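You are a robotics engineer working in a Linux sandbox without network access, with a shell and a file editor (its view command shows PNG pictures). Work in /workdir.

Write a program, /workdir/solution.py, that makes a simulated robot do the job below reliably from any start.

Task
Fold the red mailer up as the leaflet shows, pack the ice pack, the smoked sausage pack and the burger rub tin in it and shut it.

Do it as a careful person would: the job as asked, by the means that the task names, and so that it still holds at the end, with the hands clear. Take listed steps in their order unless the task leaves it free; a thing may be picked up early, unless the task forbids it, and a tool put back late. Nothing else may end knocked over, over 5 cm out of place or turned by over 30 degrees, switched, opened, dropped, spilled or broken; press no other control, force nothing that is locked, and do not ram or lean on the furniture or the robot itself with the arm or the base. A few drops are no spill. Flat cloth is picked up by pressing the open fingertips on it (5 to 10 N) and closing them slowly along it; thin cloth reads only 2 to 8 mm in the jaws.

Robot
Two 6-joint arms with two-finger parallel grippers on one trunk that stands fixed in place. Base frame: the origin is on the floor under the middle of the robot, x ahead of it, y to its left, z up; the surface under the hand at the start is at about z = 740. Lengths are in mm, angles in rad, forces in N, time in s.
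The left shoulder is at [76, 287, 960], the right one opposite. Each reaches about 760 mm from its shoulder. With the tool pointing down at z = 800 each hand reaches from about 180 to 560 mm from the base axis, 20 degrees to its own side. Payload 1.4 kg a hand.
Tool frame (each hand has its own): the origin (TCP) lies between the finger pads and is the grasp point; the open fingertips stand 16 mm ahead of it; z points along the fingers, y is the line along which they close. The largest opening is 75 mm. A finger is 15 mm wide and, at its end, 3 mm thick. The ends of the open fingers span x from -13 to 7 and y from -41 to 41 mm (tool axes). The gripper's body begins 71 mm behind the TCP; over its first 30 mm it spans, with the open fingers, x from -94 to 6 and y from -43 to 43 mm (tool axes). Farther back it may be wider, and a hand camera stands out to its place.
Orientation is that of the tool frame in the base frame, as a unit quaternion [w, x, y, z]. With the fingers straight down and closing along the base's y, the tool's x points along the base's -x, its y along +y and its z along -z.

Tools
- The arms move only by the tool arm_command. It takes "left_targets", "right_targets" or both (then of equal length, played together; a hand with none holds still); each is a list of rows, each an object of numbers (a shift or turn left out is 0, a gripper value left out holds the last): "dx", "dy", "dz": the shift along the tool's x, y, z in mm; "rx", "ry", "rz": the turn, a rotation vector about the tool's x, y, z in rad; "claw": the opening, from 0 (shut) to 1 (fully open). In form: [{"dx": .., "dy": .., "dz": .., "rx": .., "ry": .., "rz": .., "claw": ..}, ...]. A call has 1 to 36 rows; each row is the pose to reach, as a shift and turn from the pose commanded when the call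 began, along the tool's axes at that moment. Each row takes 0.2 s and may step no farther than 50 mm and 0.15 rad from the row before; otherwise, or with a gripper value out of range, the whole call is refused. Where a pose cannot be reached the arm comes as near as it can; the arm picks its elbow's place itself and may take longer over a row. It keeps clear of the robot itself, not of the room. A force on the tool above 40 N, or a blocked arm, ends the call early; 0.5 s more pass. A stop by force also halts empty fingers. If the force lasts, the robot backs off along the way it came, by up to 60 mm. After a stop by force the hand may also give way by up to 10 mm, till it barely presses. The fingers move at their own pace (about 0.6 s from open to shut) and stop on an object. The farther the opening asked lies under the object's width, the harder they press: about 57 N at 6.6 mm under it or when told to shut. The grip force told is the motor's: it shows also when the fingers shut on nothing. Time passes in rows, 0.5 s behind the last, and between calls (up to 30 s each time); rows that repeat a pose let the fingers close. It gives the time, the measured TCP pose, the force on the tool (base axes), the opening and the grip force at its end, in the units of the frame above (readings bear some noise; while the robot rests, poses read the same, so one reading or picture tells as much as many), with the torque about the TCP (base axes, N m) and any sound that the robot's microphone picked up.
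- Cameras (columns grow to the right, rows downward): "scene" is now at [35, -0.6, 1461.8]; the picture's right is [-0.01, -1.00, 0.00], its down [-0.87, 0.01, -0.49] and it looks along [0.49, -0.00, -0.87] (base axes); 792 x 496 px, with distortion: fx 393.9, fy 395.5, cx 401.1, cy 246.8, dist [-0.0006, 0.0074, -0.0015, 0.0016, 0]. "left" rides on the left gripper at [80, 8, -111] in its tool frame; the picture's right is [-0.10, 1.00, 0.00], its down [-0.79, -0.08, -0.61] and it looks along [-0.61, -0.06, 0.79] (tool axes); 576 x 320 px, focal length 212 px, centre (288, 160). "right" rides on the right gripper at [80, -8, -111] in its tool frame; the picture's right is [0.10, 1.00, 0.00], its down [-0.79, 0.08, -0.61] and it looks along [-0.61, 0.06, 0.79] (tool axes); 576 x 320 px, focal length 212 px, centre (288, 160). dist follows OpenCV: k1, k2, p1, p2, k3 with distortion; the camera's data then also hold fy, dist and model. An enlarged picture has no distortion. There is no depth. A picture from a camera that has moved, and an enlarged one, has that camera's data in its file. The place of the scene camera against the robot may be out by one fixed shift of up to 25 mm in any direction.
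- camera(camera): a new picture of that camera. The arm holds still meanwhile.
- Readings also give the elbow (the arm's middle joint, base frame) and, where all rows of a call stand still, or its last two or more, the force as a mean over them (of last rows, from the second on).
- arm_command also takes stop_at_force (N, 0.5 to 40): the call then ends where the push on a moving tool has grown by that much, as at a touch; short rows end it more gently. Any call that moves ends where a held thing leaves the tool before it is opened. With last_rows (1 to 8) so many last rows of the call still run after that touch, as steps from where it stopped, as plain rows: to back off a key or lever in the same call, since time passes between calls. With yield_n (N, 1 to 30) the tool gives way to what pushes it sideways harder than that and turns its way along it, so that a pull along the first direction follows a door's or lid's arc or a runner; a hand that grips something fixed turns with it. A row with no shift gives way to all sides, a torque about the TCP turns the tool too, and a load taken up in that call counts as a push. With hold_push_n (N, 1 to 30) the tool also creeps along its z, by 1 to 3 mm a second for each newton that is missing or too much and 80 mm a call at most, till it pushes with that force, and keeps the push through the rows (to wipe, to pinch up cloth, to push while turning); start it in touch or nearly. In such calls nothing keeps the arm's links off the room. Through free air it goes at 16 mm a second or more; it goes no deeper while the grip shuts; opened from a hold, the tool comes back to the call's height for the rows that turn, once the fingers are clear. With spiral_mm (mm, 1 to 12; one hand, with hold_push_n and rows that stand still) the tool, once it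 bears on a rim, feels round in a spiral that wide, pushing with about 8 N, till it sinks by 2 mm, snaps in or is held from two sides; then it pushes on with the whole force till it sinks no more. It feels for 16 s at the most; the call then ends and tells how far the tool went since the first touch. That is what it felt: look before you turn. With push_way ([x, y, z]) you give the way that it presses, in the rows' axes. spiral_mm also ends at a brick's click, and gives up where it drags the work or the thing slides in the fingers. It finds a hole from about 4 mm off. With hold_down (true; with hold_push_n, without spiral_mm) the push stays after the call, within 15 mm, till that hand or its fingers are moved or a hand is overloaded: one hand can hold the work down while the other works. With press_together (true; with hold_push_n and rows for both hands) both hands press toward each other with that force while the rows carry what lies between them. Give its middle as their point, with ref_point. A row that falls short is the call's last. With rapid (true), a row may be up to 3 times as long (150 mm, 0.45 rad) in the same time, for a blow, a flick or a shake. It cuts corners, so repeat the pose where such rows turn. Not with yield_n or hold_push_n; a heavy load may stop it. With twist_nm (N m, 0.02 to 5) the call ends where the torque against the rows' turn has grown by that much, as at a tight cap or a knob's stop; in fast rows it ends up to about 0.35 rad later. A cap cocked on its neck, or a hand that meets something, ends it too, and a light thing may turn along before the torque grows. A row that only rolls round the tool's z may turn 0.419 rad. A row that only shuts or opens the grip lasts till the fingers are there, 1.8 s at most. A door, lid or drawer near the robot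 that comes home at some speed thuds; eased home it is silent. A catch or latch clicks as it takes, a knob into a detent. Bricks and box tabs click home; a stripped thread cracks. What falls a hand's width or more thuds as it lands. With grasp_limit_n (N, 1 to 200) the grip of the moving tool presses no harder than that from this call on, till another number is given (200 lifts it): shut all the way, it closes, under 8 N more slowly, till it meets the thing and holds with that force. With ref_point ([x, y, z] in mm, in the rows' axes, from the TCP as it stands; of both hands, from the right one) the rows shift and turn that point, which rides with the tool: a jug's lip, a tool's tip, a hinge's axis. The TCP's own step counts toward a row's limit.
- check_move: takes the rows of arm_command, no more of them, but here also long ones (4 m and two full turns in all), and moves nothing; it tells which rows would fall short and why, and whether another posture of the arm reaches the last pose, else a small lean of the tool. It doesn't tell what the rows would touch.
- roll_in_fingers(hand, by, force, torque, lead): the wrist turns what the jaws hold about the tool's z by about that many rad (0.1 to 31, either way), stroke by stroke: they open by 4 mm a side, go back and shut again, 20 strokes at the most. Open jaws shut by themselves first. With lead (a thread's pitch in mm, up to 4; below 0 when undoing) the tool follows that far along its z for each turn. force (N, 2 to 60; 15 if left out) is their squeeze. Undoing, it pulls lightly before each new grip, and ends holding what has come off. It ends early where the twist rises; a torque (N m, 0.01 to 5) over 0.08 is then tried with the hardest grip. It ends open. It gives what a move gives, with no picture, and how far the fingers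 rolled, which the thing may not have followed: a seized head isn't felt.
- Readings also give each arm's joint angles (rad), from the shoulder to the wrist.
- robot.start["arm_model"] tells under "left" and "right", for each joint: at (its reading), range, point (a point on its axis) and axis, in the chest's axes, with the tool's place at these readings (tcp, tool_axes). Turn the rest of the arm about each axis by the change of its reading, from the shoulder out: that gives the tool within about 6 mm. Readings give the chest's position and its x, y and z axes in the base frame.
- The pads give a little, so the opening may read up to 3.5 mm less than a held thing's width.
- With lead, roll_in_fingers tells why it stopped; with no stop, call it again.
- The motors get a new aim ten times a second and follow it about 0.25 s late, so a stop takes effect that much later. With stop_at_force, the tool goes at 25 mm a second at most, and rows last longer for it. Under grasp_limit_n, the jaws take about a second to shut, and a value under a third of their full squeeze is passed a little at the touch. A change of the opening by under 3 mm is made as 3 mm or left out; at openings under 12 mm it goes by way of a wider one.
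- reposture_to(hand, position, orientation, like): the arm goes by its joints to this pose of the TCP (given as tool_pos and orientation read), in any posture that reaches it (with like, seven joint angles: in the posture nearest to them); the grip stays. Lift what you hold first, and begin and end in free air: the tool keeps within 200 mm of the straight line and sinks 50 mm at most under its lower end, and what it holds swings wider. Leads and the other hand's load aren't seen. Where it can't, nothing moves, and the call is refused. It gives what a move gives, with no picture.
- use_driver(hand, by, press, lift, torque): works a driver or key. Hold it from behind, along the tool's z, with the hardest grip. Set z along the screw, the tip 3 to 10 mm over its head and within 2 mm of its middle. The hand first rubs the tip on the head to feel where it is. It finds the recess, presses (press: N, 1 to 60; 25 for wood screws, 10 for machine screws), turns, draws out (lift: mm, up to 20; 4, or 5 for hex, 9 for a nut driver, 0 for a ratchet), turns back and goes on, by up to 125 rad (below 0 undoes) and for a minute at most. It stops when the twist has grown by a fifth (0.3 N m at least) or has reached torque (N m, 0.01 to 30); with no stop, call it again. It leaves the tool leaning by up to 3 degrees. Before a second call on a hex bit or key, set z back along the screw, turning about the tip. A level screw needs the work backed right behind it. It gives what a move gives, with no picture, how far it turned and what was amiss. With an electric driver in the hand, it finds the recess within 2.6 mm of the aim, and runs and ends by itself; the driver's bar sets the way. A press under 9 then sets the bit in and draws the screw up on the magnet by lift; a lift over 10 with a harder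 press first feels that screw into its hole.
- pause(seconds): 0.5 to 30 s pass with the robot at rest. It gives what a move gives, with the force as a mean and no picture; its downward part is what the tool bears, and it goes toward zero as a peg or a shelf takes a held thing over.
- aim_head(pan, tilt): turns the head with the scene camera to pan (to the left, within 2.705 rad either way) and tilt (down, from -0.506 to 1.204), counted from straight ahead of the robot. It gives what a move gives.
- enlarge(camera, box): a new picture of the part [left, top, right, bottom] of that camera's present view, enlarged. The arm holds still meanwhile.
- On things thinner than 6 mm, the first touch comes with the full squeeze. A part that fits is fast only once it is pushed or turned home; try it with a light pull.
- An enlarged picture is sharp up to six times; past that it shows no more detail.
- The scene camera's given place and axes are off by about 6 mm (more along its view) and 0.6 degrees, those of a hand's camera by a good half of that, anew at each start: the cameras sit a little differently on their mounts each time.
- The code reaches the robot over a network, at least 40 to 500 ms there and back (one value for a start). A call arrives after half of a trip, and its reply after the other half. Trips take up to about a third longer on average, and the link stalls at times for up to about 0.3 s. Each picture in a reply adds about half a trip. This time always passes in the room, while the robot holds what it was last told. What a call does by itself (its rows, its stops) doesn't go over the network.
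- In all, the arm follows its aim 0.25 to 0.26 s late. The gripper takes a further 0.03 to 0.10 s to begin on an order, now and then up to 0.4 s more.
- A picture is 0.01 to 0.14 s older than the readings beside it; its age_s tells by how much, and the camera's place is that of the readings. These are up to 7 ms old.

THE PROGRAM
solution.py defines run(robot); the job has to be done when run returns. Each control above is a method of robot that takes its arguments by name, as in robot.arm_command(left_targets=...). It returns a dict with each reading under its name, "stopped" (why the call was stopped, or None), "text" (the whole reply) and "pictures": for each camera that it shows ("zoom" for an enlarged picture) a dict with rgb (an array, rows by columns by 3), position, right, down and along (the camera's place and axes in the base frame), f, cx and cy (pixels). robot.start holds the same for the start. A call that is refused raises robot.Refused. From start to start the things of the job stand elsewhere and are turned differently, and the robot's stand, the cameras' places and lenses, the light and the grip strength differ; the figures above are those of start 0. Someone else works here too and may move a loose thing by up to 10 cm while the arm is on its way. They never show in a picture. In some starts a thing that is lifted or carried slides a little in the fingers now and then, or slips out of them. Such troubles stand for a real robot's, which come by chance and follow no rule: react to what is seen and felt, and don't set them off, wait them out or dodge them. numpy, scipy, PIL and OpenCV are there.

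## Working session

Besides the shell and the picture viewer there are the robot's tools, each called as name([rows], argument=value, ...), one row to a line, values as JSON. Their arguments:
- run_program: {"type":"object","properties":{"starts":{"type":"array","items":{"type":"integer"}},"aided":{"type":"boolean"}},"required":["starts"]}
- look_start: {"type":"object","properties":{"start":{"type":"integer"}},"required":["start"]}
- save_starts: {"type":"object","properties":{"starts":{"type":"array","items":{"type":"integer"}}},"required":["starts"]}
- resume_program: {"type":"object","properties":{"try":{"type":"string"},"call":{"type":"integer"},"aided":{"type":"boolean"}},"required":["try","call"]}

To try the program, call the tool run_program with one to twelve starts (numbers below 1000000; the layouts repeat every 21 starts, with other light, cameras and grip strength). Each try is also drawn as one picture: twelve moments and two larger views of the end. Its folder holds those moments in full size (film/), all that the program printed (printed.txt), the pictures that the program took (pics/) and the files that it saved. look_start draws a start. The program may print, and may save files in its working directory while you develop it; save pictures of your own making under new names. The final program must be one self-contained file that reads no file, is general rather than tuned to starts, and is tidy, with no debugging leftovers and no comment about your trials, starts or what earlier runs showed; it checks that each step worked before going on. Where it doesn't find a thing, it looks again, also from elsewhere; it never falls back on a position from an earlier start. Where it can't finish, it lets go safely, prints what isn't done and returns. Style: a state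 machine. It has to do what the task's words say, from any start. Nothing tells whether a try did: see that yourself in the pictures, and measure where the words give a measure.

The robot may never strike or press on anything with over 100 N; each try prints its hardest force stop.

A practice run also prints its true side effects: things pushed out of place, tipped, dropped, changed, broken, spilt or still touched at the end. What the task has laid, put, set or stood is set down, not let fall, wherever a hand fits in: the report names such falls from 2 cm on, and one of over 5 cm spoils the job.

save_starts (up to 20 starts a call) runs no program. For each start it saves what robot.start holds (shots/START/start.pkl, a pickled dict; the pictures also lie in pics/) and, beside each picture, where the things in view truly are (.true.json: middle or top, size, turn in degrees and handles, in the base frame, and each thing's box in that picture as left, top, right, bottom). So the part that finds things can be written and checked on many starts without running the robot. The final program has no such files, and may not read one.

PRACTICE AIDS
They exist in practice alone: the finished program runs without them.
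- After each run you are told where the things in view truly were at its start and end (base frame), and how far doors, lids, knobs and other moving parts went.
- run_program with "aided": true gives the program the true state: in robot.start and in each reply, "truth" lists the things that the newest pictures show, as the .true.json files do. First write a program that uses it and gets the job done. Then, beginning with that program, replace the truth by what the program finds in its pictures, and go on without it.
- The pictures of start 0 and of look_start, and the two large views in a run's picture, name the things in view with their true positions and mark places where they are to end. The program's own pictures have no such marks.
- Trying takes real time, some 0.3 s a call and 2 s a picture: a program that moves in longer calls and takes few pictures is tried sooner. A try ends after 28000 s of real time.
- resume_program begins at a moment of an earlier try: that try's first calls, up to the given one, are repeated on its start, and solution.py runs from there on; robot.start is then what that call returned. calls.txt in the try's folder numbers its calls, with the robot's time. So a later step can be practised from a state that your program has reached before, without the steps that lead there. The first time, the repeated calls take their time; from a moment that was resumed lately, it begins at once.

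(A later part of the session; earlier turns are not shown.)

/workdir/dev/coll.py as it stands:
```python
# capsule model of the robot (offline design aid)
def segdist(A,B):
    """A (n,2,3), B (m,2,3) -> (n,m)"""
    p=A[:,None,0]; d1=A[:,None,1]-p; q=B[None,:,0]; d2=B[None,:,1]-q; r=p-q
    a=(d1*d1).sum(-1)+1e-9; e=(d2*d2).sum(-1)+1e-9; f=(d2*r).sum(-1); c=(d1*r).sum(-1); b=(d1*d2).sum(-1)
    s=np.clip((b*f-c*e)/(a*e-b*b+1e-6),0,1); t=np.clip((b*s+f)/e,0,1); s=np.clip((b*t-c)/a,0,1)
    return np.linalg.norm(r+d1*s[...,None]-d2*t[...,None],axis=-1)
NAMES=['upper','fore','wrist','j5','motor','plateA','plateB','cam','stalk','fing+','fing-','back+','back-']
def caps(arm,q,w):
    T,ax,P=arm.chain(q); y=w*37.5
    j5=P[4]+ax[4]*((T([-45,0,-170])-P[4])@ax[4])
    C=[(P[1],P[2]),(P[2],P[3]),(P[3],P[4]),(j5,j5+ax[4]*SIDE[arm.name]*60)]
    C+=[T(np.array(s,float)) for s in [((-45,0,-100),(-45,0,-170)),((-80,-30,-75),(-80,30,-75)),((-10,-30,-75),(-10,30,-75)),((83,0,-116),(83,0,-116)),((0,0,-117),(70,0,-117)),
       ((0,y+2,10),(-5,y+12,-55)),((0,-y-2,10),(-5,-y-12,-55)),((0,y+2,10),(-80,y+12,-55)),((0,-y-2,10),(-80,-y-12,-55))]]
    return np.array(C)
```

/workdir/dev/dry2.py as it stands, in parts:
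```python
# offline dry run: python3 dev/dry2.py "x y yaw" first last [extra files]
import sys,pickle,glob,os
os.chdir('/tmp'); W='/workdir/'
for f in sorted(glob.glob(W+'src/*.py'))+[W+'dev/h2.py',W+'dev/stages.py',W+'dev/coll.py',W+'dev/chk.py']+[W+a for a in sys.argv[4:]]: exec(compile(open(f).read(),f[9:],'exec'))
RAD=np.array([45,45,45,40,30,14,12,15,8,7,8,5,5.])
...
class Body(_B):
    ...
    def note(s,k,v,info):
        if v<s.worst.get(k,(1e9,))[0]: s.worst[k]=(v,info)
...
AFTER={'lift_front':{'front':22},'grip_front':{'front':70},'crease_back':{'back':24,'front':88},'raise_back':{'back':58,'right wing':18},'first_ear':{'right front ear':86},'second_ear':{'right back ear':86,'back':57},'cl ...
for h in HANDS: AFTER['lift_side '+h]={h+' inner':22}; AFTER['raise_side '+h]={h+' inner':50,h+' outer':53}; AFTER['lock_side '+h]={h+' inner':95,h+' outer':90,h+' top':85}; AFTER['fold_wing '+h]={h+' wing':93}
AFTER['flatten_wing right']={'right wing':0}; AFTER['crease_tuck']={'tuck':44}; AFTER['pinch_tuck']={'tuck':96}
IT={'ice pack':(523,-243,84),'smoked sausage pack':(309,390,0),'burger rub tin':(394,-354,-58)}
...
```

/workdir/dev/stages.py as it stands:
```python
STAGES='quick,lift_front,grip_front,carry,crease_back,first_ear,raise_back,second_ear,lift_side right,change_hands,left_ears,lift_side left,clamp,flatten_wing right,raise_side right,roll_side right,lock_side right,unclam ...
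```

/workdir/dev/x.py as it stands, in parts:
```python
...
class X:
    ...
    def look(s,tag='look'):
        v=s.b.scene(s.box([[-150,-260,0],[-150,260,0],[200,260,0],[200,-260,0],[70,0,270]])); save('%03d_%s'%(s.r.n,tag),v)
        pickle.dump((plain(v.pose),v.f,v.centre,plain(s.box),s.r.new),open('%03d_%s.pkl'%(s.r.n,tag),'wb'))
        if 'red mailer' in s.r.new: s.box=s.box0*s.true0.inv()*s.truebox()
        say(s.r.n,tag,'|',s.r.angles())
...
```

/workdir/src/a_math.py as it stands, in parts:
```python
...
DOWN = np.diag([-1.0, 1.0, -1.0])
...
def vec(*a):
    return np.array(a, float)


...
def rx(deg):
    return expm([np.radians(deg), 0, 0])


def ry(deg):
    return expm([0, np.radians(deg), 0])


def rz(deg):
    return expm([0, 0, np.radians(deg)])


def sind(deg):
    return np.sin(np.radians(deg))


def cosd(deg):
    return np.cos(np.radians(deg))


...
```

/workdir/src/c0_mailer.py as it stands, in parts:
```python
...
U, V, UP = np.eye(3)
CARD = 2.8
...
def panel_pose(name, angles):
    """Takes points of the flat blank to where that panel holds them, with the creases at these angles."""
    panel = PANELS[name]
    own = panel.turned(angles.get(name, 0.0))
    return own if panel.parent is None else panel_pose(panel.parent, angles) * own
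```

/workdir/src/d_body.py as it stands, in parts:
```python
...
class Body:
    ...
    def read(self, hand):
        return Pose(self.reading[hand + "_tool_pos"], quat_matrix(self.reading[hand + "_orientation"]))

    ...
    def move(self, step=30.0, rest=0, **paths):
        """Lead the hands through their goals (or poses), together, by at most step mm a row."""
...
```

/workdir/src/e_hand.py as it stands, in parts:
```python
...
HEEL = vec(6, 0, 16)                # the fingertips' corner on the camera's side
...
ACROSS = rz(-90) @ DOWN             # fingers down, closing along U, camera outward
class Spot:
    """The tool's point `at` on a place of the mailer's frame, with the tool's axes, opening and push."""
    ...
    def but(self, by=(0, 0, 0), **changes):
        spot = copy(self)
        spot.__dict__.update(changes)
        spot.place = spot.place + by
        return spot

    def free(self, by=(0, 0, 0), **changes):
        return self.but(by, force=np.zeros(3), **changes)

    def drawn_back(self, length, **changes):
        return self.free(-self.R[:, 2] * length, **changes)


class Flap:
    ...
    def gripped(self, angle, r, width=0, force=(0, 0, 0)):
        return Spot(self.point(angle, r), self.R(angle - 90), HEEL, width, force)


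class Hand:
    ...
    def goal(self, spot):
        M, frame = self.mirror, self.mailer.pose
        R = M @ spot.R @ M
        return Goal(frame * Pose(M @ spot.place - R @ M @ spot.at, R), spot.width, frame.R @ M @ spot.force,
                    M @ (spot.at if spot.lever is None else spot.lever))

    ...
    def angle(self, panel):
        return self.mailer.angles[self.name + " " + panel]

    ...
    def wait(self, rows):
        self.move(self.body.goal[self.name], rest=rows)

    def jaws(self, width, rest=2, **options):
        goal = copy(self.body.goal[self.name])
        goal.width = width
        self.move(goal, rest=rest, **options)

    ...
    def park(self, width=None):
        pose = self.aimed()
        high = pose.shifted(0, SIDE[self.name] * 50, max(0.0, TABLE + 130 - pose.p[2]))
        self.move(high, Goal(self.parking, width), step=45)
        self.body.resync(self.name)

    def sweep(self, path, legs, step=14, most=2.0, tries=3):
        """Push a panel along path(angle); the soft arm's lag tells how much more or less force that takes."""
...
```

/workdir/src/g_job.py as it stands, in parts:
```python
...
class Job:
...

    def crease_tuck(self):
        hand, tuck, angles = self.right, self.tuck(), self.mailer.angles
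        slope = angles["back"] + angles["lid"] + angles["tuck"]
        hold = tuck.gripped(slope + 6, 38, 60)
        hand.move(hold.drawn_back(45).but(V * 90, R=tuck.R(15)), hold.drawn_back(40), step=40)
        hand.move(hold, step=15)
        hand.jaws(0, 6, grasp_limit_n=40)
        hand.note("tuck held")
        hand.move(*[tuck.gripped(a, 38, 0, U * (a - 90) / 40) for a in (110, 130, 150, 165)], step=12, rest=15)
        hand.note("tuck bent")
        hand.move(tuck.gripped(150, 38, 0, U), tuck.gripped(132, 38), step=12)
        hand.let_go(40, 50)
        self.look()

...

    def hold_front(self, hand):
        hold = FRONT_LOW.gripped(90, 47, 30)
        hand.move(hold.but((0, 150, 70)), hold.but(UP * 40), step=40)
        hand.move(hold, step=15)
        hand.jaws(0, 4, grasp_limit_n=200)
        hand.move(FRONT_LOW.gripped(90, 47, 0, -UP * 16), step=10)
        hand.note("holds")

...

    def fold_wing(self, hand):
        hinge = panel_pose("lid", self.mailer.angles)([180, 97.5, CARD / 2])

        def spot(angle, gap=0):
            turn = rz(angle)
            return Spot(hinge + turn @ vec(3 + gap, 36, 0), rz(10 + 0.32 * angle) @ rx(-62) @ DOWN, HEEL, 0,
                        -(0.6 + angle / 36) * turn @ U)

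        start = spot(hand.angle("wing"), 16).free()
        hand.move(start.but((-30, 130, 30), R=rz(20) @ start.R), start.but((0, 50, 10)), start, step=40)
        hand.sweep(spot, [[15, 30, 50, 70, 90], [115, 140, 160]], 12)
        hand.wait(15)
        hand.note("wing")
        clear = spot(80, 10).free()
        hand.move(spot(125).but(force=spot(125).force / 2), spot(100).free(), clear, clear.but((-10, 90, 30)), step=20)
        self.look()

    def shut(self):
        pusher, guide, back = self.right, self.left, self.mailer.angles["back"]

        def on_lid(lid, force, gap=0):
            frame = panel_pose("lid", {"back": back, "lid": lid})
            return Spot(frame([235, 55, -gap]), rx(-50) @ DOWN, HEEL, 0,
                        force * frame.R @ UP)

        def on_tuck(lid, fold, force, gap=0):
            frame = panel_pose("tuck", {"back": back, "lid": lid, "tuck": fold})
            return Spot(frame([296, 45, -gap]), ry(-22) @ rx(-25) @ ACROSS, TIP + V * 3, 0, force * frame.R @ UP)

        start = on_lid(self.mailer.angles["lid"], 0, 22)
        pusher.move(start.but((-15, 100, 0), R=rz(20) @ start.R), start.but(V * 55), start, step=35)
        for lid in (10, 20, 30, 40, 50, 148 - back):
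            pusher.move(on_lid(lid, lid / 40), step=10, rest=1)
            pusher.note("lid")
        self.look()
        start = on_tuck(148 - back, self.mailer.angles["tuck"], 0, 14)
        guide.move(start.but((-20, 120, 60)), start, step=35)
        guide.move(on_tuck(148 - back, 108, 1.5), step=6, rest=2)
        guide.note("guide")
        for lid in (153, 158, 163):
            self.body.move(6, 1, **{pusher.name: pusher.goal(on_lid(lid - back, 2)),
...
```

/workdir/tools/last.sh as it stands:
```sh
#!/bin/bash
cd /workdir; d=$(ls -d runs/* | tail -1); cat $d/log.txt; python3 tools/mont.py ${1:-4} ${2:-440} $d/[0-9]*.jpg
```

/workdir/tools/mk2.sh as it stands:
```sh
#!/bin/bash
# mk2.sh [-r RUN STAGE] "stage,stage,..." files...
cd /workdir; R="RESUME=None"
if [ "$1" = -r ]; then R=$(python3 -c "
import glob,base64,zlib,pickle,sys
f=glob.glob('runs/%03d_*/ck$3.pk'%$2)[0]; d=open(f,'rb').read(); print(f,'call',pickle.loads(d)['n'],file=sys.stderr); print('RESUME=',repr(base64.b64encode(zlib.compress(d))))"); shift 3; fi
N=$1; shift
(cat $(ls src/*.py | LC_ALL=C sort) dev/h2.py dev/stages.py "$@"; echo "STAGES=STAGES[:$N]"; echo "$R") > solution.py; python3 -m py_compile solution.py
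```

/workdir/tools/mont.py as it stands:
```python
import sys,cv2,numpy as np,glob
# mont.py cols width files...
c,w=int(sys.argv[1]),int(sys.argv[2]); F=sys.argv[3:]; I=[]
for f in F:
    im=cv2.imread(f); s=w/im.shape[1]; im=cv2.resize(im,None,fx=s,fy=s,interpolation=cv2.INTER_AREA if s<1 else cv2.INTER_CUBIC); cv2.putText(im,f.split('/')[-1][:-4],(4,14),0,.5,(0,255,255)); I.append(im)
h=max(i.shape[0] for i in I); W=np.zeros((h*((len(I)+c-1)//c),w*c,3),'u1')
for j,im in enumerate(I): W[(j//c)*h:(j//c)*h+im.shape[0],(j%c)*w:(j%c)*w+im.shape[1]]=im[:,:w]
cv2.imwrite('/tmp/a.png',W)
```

```bash
cd /workdir && tools/last.sh 4 400 | grep -v -e "l sweep" -e " roll " -e " squeeze " | head -110
```

```text
== roll_side ck 16 call 314 t 400.2
316 r press at -30,100,85 err 2,-5,12 F -6,2,12 w19/8 | Rtop=31 Rinner=133
318 r press at -30,101,79 err 2,-3,6 F -4,-0,18 w16/8 | Rtop=40 Rinner=129
320 r press at -31,102,77 err 1,-3,4 F -4,-1,23 w13/9 | Rtop=46 Rinner=126
  STOP 322 stopped in row 4 (right hand): the held thing left the tool; the commanded pose is now the measured one
324 r press at -28,102,80 err -2,0,-1 F 1,1,2 w10/5 | Rtop=56 Rinner=122 @382,21,742,4 t0
326 r press at -35,106,71 err -3,1,-2 F 2,-4,28 w9/2 | Rtop=59 Rinner=120
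328 r press at -35,106,70 err -3,1,-3 F 1,-3,30 w9/1 | 
330 r press at -28,103,79 err 4,-2,6 F -1,-0,4 w9/3 | Rtop=61 Rinner=118
336 r press at -29,103,78 err 3,-2,5 F 2,-1,7 w8/49 | 
338 r press at -30,104,77 err 2,-1,4 F 1,-1,13 w8/49 | 
340 r press at -33,105,75 err -1,1,2 F 0,-0,22 w8/48 | 
342 r press at -34,106,71 err -2,1,-2 F 2,-1,24 w8/49 | 
344 r press at -35,106,70 err -3,2,-3 F 0,0,28 w8/49 | 
346 r press at -35,107,70 err -3,2,-3 F 1,-2,31 w8/49 | 
348 r press at -29,102,78 err 3,-2,5 F -3,2,11 w8/48 | 
354 r press at -29,101,78 err 3,-4,5 F -2,2,11 w10/1 | Rtop=63 Rinner=116
356 r press at -30,102,77 err 2,-3,4 F 0,0,16 w10/1 | 
358 r press at -34,103,73 err -2,-1,0 F -0,1,24 w10/1 | Rtop=68 Rinner=111
360 r press at -35,104,70 err -3,-0,-3 F 1,-0,26 w10/2 | 
362 r press at -35,105,70 err -3,0,-3 F 2,-3,27 w10/1 | Rtop=70 Rinner=109
364 r press at -35,105,69 err -3,1,-4 F 2,-2,31 w10/1 | 
366 r press at -31,103,75 err 1,-1,4 F 0,-0,21 w10/1 | 
367 look 
== lock_side ck 17 call 367 t 460.5
377 look LFear=86
== unclamp ck 18 call 377 t 470.3
383 l jam at -6,220,19 err 1,-6,6 F 0,4,4 w16/9 | back=90 Linner=32
385 l grab at -9,202,43 err -2,-1,-1 F 1,0,-1 w2/28 | Louter=5 Ltop=11 Linner=45
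387 l bent at -9,176,53 err -3,3,-0 F -1,2,1 w2/28 | Louter=8 Linner=79
  STOP 389 stopped in row 7 (right hand): the held thing left the tool; the commanded pose is now the measured one
397 l swung at -8,86,119 err -1,-2,1 F -0,5,0 w2/29 | Rtop=72 Rinner=108
406 look back=84 Louter=50 Linner=44
== raise_side ck 19 call 406 t 506.6
  STOP 426 stopped in row 3 (left hand): the held thing left the tool; the commanded pose is now the measured one
  STOP 434 stopped in row 4 (left hand): the held thing left the tool; the commanded pose is now the measured one
== roll_side ck 20 call 436 t 539.7
  TEXT 438 ['heard: click, click']
438 l press at -35,105,78 err -3,0,5 F -3,-0,11 w9/1 | Ltop=60 Linner=119 Rinner=100 @383,20,741,5 t0
440 l press at -35,106,76 err -3,1,5 F -4,1,21 w9/2 | Ltop=77 Linner=103
441 look 
== lock_side ck 21 call 441 t 544.3
  TEXT 443 ['heard: click, click']
464 look front=89 back=89 lid=-1 Ltop=79 Linner=100 @380,8,741,6 t0
== leave_sides ck 22 call 464 t 569.7
473 r picked at 119,264,9 err 1,-1,2 F 0,-0,-0 w55/17 | ice@531,-244,749,82 t0
475 r lifted at 114,264,86 err -5,-1,-8 F -1,-0,-3 w55/17 | ice@525,-244,826,82 t1
483 r placed at -0,1,18 err -2,1,4 F -2,1,3 w55/17 | ice@380,6,756,96 t9
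490 look ice@380,6,752,96 t0
500 l picked at -31,388,5 err -1,1,-0 F 0,-0,0 w42/12 | 
502 l lifted at -33,385,88 err -4,-3,-5 F -0,1,-3 w42/12 | smo@306,389,832,0 t1
510 l placed at -2,2,28 err -4,2,-2 F -1,1,1 w42/11 | smo@376,3,773,-85 t9
517 look smo@378,4,770,-86 t0
528 r picked at -24,362,7 err -1,1,0 F 0,-1,1 w54/16 | 
530 r lifted at -27,361,91 err -4,-1,-3 F -1,0,-1 w54/16 | bur@392,-352,833,-58 t1
540 r placed at 1,1,50 err -1,1,0 F -2,0,2 w54/15 | smo@375,4,770,-86 t0 bur@381,3,792,97 t9
547 look bur@379,2,788,96 t0
== pack ck 23 call 547 t 682.6
553 r tuck held at 67,31,242 err 0,0,2 F 1,1,2 w2/34 | tuck=5
555 r tuck bent at 31,30,212 err 1,0,2 F 0,-0,2 w2/35 | lid=5 tuck=69 @397,11,741,7 t0 ice@396,9,752,97 t0 smo@391,7,770,-85 t0 bur@395,6,788,97 t0
564 look lid=1 tuck=38
== crease_tuck ck 24 call 564 t 708.0
568 r tuck at 66,33,227 err 9,3,-3 F 6,-2,4 w72/0 | lid=6 tuck=43
570 r tuck at 65,34,214 err 14,4,-5 F -7,3,-0 w72/0 | back=91 lid=9 tuck=46
572 r tuck at 70,34,207 err 20,4,1 F 2,-1,4 w72/0 | lid=12 tuck=40
574 r tuck at 73,34,203 err 23,4,9 F 2,-1,8 w72/0 | tuck=38
576 r tuck at 76,34,204 err 27,4,22 F 1,0,11 w58/0 | lid=7
578 r tuck at 82,33,204 err 34,3,33 F 4,2,14 w41/0 | lid=0
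580 r pinch at 49,40,148 err 0,9,-11 F -1,1,1 w30/0 | lid=15 @386,9,741,2 t0 ice@386,7,752,93 t0 smo@380,6,770,-90 t0 bur@384,4,788,93 t0
582 r pinch at 52,38,147 err -0,8,-11 F 3,-0,1 w22/0 | lid=12
584 r pinch at 56,36,152 err -1,6,-6 F -2,0,-1 w14/0 | lid=8
586 r pinched at 56,36,152 err -1,6,-6 F -2,0,-0 w14/0 | 
593 look lid=5 @373,5,741,-3 t0 ice@373,3,752,88 t0 smo@368,2,770,-95 t0 bur@372,0,788,88 t0
== pinch_tuck ck 25 call 593 t 740.8
601 l holds at -65,48,50 err 1,4,-4 F 1,3,16 w3/56 | @375,5,742,-3 t0
== hold_front ck 26 call 601 t 752.2
605 r sweep 90 lag 7.4 f 3.1 at 43,108,120 err 18,7,6 F 4,6,0 w0/3 | Rwing=40
607 r sweep 160 lag -20.6 f 8.5 at 76,88,129 err 30,23,15 F -1,6,3 w0/2 | lid=0 Rwing=75 @381,10,741,1 t0 ice@380,8,752,92 t0 smo@376,7,770,-91 t0 bur@379,5,788,92 t0
609 r wing at 78,93,130 err 30,23,15 F -1,6,-0 w0/3 | 
612 look lid=5 Rwing=42
== fold_wing ck 27 call 612 t 771.1
== release ck 28 call 622 t 784.5
630 r holds at -70,45,52 err -3,0,-1 F 1,-0,14 w3/56 | @379,9,741,0 t0
== hold_front ck 29 call 630 t 796.3
638 l wing at 83,89,140 err 34,19,26 F -1,4,-1 w0/43 | 
641 look lid=5 Lwing=41 @381,6,741,-1 t0 ice@380,4,752,90 t0 smo@375,2,770,-93 t0
== fold_wing ck 30 call 641 t 814.9
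== release ck 31 call 651 t 828.0
655 r lid at 57,55,166 err 3,-0,-2 F 3,-0,-0 w0/43 | lid=8
657 r lid at 39,56,163 err 3,1,-0 F 3,0,-0 w0/43 | lid=10 @372,5,741,-3 t0 ice@372,3,752,88 t0 smo@367,1,770,-95 t0 bur@371,0,788,88 t0
659 r lid at 24,56,154 err 3,1,-3 F 4,0,0 w0/43 | @358,3,741,-8 t0 ice@359,1,752,84 t0 smo@356,0,770,-98 t0 bur@359,-2,788,85 t0
661 r lid at 8,56,142 err 2,1,-4 F -3,1,-1 w0/43 | @343,4,741,-12 t0 ice@346,1,752,82 t0 smo@345,0,770,-99 t0 bur@348,-2,788,83 t0
663 r lid at -4,56,128 err 1,1,-5 F 3,1,-0 w0/43 | @330,5,741,-16 t0 ice@336,2,752,79 t0 smo@335,1,770,-101 t0 bur@339,-1,788,82 t0
665 r lid at -12,57,119 err 1,2,-5 F 2,-0,-0 w0/43 | lid=8 @323,7,741,-17 t0 ice@329,3,752,78 t0 smo@329,2,770,-102 t0 bur@333,1,788,81 t0
666 look 
670 l guide at -48,44,113 err 8,-1,7 F 2,-2,1 w0/42 | 
672 l guide at -50,43,107 err 9,-2,6 F -0,-0,1 w0/43 | lid=11 @271,28,741,-28 t0 ice@286,18,752,75 t0 smo@291,16,770,-103 t0 bur@294,17,788,79 t0
674 l guide at -51,43,104 err 10,-2,9 F -1,1,1 w0/42 | @270,31,741,-27 t0
676 l guide at -51,43,97 err 11,-2,8 F -0,-0,0 w0/43 | @269,33,741,-26 t0 ice@285,23,752,76 t0 smo@290,21,770,-101 t0 bur@292,21,788,80 t0
680 r lid at -6,57,86 err 21,2,-2 F 4,1,1 w0/43 | lid=8 @266,40,741,-23 t0 ice@283,29,752,78 t0 smo@288,27,770,-99 t0 bur@290,28,788,81 t0
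682 r lid at -4,57,74 err 24,2,-4 F 5,1,2 w0/43 | lid=6
684 r lid at -4,59,66 err 25,4,-5 F 4,2,4 w0/43 | 
['File "solution.py", line 1184, in shut', 'File "solution.py", line 672, in move', 'File "solution.py", line 496, in move'] <run_path>.OutOfReach: right hand would fall short: row 1, 2, 3 (row 1: the arm would meet the robot's body; short by 15.0 mm and 0.052 rad; no clear posture reaches the last pose from here; it does with the tool turned by [-0.244, 0.07, 0.0] rad about the base axes)
```

View /tmp/a.png

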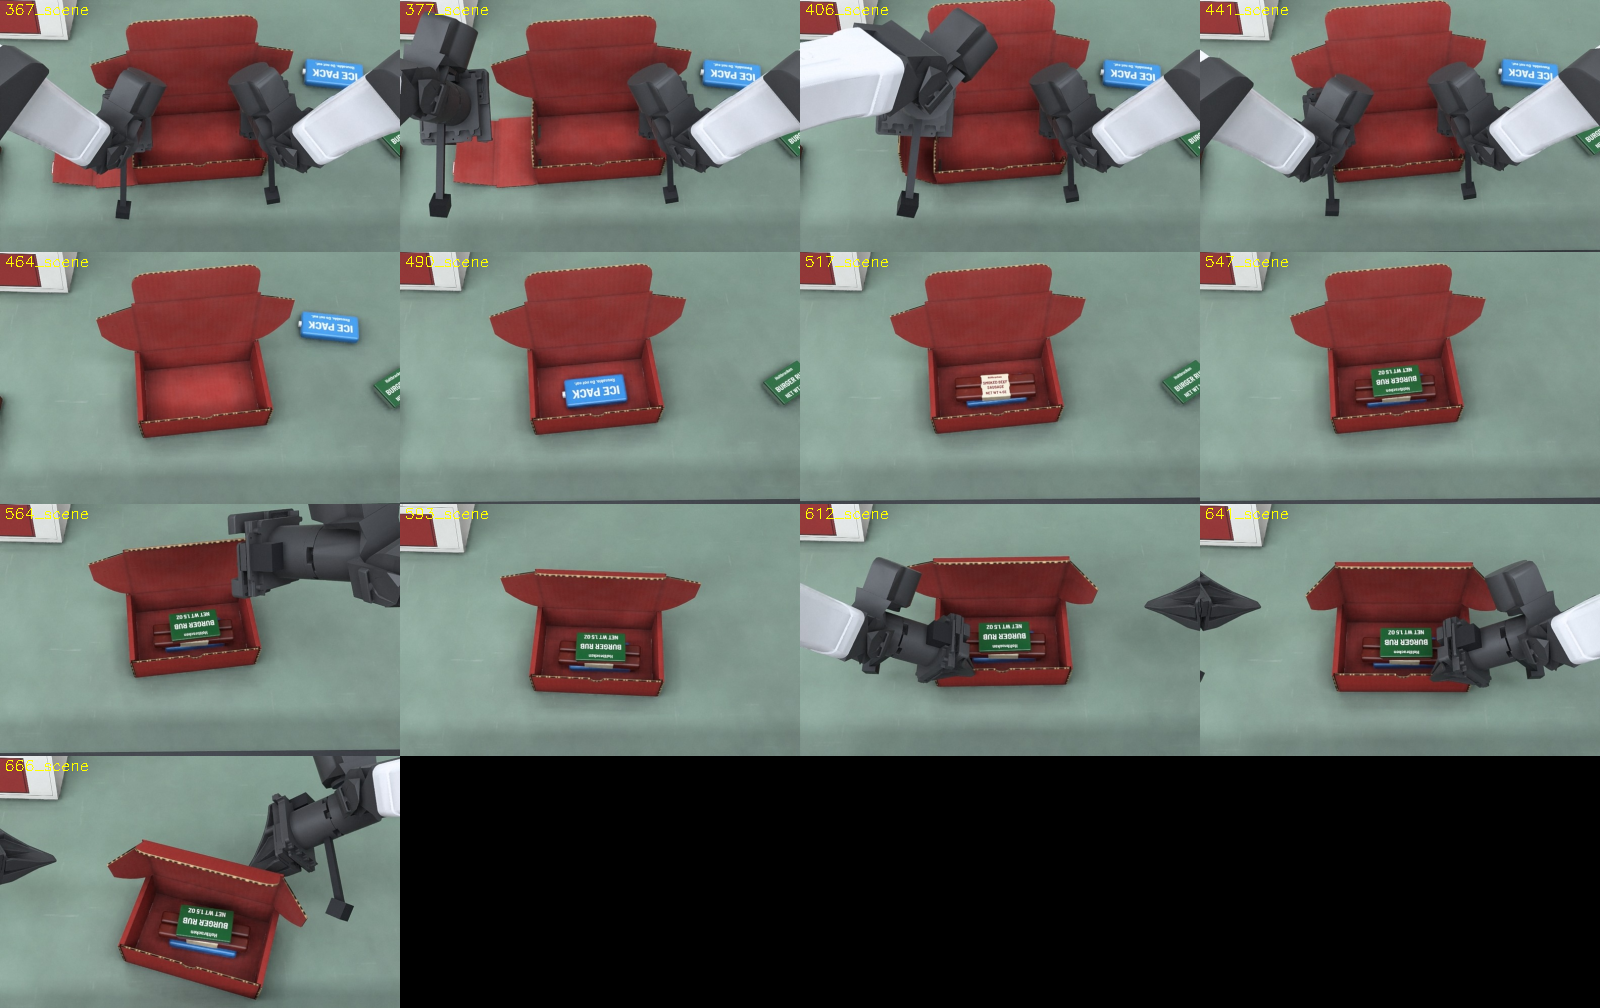

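```bash
cd /workdir && grep -B14 "== roll_side" runs/050*/log.txt | grep -e squeeze -e STOP
```

```text
304 r squeeze at 33,89,50 err 13,-14,18 F -1,-0,3 w52/0 | Rtop=8 Rinner=112
306 r squeeze at 34,92,41 err 14,-12,19 F 0,-0,5 w40/0 | RFear=90 Router=87 Rinner=126
308 r squeeze at 33,96,32 err 13,-9,14 F 0,-1,5 w26/8 | Router=90 Rtop=12 Rinner=140
310 r squeeze at 32,97,31 err 12,-8,13 F -1,0,5 w24/9 | Rtop=17 Rinner=138
312 r squeeze at 32,98,31 err 12,-7,13 F 1,0,4 w23/9 | Rtop=20
314 r squeeze at 32,98,31 err 12,-7,13 F 0,1,6 w21/11 | Rtop=23 Rinner=136
422 l squeeze at 25,90,39 err 5,-13,7 F -1,0,2 w52/1 | Louter=87 Linner=122
424 l squeeze at 23,94,27 err 3,-10,5 F 0,0,2 w40/0 | Louter=90 Linner=137
  STOP 426 stopped in row 3 (left hand): the held thing left the tool; the commanded pose is now the measured one
428 l squeeze at 23,95,27 err -1,-0,-1 F -0,0,-0 w27/4 | Ltop=23 Linner=133 Rtop=77 Rinner=104
430 l squeeze at 23,97,26 err -2,1,-1 F -1,4,1 w21/10 | Ltop=32 Linner=130 Rinner=102
432 l squeeze at 23,101,26 err -1,6,-2 F 2,-1,-1 w14/11 | Ltop=46 Linner=126 Rtop=79
  STOP 434 stopped in row 4 (left hand): the held thing left the tool; the commanded pose is now the measured one
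436 l squeeze at 23,104,25 err -0,-0,-0 F 0,-1,0 w10/4 | Ltop=58 Linner=121
```

```bash
cd /workdir
python3 - <<'E'
p='src/g_job.py'; s=open(p).read()
a=s.index("    def crease_tuck(self):"); b=s.index("    def hold_front(self, hand):")
s=s[:a]+'''    def on_tuck(self, lid, fold, r, torques, R, at, width=0):
        """A fingertip on the tuck's outside, pushing so as to bend the lid's and the tuck's crease with these torques."""
        frame = panel_pose("tuck", {"back": self.mailer.angles["back"], "lid": lid, "tuck": fold})
        across = torques[1] / r
        along = (torques[1] - torques[0] + across * 129.3 * cosd(fold)) / (129.3 * sind(fold))
        return Spot(frame([264.2 + r, 35, 0]), R, at, width, frame.R @ vec(-along, 0, across))

    def fold_tuck(self):
        hand, tuck, angles = self.right, self.tuck(), self.mailer.angles
        slope = angles["back"] + angles["lid"] + angles["tuck"]
        hold = tuck.gripped(slope + 6, 43, 60)
        hand.move(hold.drawn_back(45).but(V * 90, R=tuck.R(15)), hold.drawn_back(40), step=40)
        hand.move(hold, step=15)
        hand.jaws(0, 6, grasp_limit_n=40)
        hand.note("tuck held")
        hand.move(*[tuck.gripped(a, 43, 0, U * 1.2) for a in (110, 130, 150, 166)], step=12, rest=5)
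        hand.note("tuck bent")

        def pressing(fold, torque=240, lid=6, width=70):
            return self.on_tuck(lid, fold, 45, (15 * lid, torque), tuck.R(60), HEEL + V * width / 2, width)

        hand.move(pressing(72, width=14).but(R=tuck.R(72)), pressing(76), step=10)
        hand.note("tuck open", HEEL + V * 35)
        for fold in (88, 100, 112, 124, 136):
            hand.move(pressing(fold, lid=min(6, (115 - fold) / 5)), step=10, rest=1)
            hand.note("tuck", HEEL + V * 35)
        hand.wait(15)
        hand.note("tuck", HEEL + V * 35)
        hand.move(pressing(115, 140, 0), pressing(95, 60, 0), pressing(70, 0, 0), step=12)
        hand.move(pressing(70, 0, 0).but((-20, 120, 10)), step=30)
        hand.park(0)
        self.look()

'''+s[b:]
a=s.index("    def fold_wing(self, hand):")
s=s[:a]+'''    def fold_wing(self, hand):
        hinge = panel_pose("lid", self.mailer.angles)([177, 97.5, CARD / 2])

        def spot(angle, gap=0):
            turn, give = rz(angle), np.interp(angle, (0, 20, 60, 120), (0, -6, -4, 5))
            return Spot(hinge + U * give + turn @ vec(3 + gap, 40, 0), rz(12 + 0.3 * angle) @ rx(-62) @ DOWN, HEEL, 0,
                        -np.interp(angle, (0, 20), (1, 4.4)) * turn @ U)

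        start = spot(hand.angle("wing"), 18).free()
        hand.move(start.but((-30, 130, 30), R=rz(20) @ start.R), start.but((0, 50, 10)), start, step=40)
        hand.sweep(spot, [[5, 20, 35], [50, 65, 80], [100, 120], [140, 158]], 10, 1.6)
        hand.wait(15)
        hand.note("wing")
        clear = spot(80, 10).free()
        hand.move(spot(125).but(force=spot(125).force / 2), spot(100).free(), clear, clear.but((-10, 90, 30)), step=20)
        self.look()

    def lower_lid(self):
        guide, angles = self.left, self.mailer.angles
        start = self.on_tuck(angles["lid"], angles["tuck"], 38, (0, 0), ry(-30) @ rx(-35) @ ACROSS, HEEL)
        guide.move(start.but((-20, 130, 20)), start.but(UP * 20), step=35)
        for lid, fold, torques in ((5, 85, (0, 20)), (12, 95, (120, 70)), (20, 102, (230, 100)), (30, 106, (240, 115)),
                                   (40, 108, (240, 125)), (50, 110, (240, 130))):
            guide.move(self.on_tuck(lid, fold, 38, torques, start.R, HEEL), step=8, rest=1)
            guide.note("lower", HEEL)
        self.look()

    def shut(self):
        pusher, guide, back = self.right, self.left, self.mailer.angles["back"]

        def on_lid(lid, force, gap=0):
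            frame = panel_pose("lid", {"back": back, "lid": lid})
            return Spot(frame([235, 60, -gap]), rx(-50) @ DOWN, HEEL, 0, force * frame.R @ UP)

        R = ry(-30) @ rx(-35) @ ACROSS
        start = on_lid(self.mailer.angles["lid"], 0, 15)
        pusher.move(start.but((-15, 120, 20), R=rz(20) @ start.R), start, step=35)
        for lid in (54, 60, 65, 69):
            self.body.move(6, 1, **{pusher.name: pusher.goal(on_lid(lid, 1.5)),
                                    guide.name: guide.goal(self.on_tuck(lid, 112, 36, (90, 135), R, HEEL))})
            guide.note("guide", HEEL)
        away = self.on_tuck(69, 95, 30, (0, 0), R, HEEL)
        pusher.move(on_lid(69, 2.5))
        guide.move(away, away.but((-15, 0, 10)), step=8)
        guide.move(away.but((-25, 150, 60)), step=30)
        for lid, force in ((170, 3), (176, 3), (180, 5), (181, 10), (182, 18)):
            pusher.move(on_lid(lid - back, force), step=6, rest=2)
            pusher.note("lid", HEEL)
        pusher.move(on_lid(180 - back, 0), on_lid(180 - back, 0, 25), step=8, rest=3)
        pusher.note("off")
        pusher.move(on_lid(180 - back, 0, 70), step=15)
        pusher.park()
        guide.park()
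        self.look()
        self.robot.pause(seconds=20)
        self.look()
'''
open(p,'w').write(s)
p='dev/stages.py'; s=open(p).read()
s=s.replace("crease_tuck,pinch_tuck,hold_front left,fold_wing right,release left,hold_front right,fold_wing left,release right,shut","hold_front left,fold_tuck,fold_wing right,release left,hold_front right,fold_wing left,release right,lower_lid,shut")
open(p,'w').write(s)
p='dev/dry2.py'; s=open(p).read()
s=s.replace("AFTER['crease_tuck']={'tuck':44}; AFTER['pinch_tuck']={'tuck':96}","AFTER['fold_tuck']={'tuck':79}; AFTER['lower_lid']={'lid':50,'tuck':110}")
open(p,'w').write(s)
E
python3 dev/dry2.py "380 8 6" 23 32; tools/mk2.sh -r 50 23 32
```

```text
box 380 8 6
   l holds joint=9(l4)
23 hold_front left 28
   r tuck held joint=7(r4)
   look joint=8(r4)
24 fold_tuck 107
   r sweep 35 lag -0.0 f 4.4 joint=7(r4)
25 fold_wing right 65
   end joint=8(l4)
26 release left 30
   r holds joint=13(r6)
27 hold_front right 33
   l sweep 35 lag -0.0 f 4.4 joint=7(l4)
28 fold_wing left 66
   end joint=-1(r6)!!
29 release right 32
30 lower_lid 49
   l guide joint=7(r4)
   r lid joint=14(l3)
   look joint=7(r4)
31 shut 103runs/050_start5/ck23.pk call 547
```

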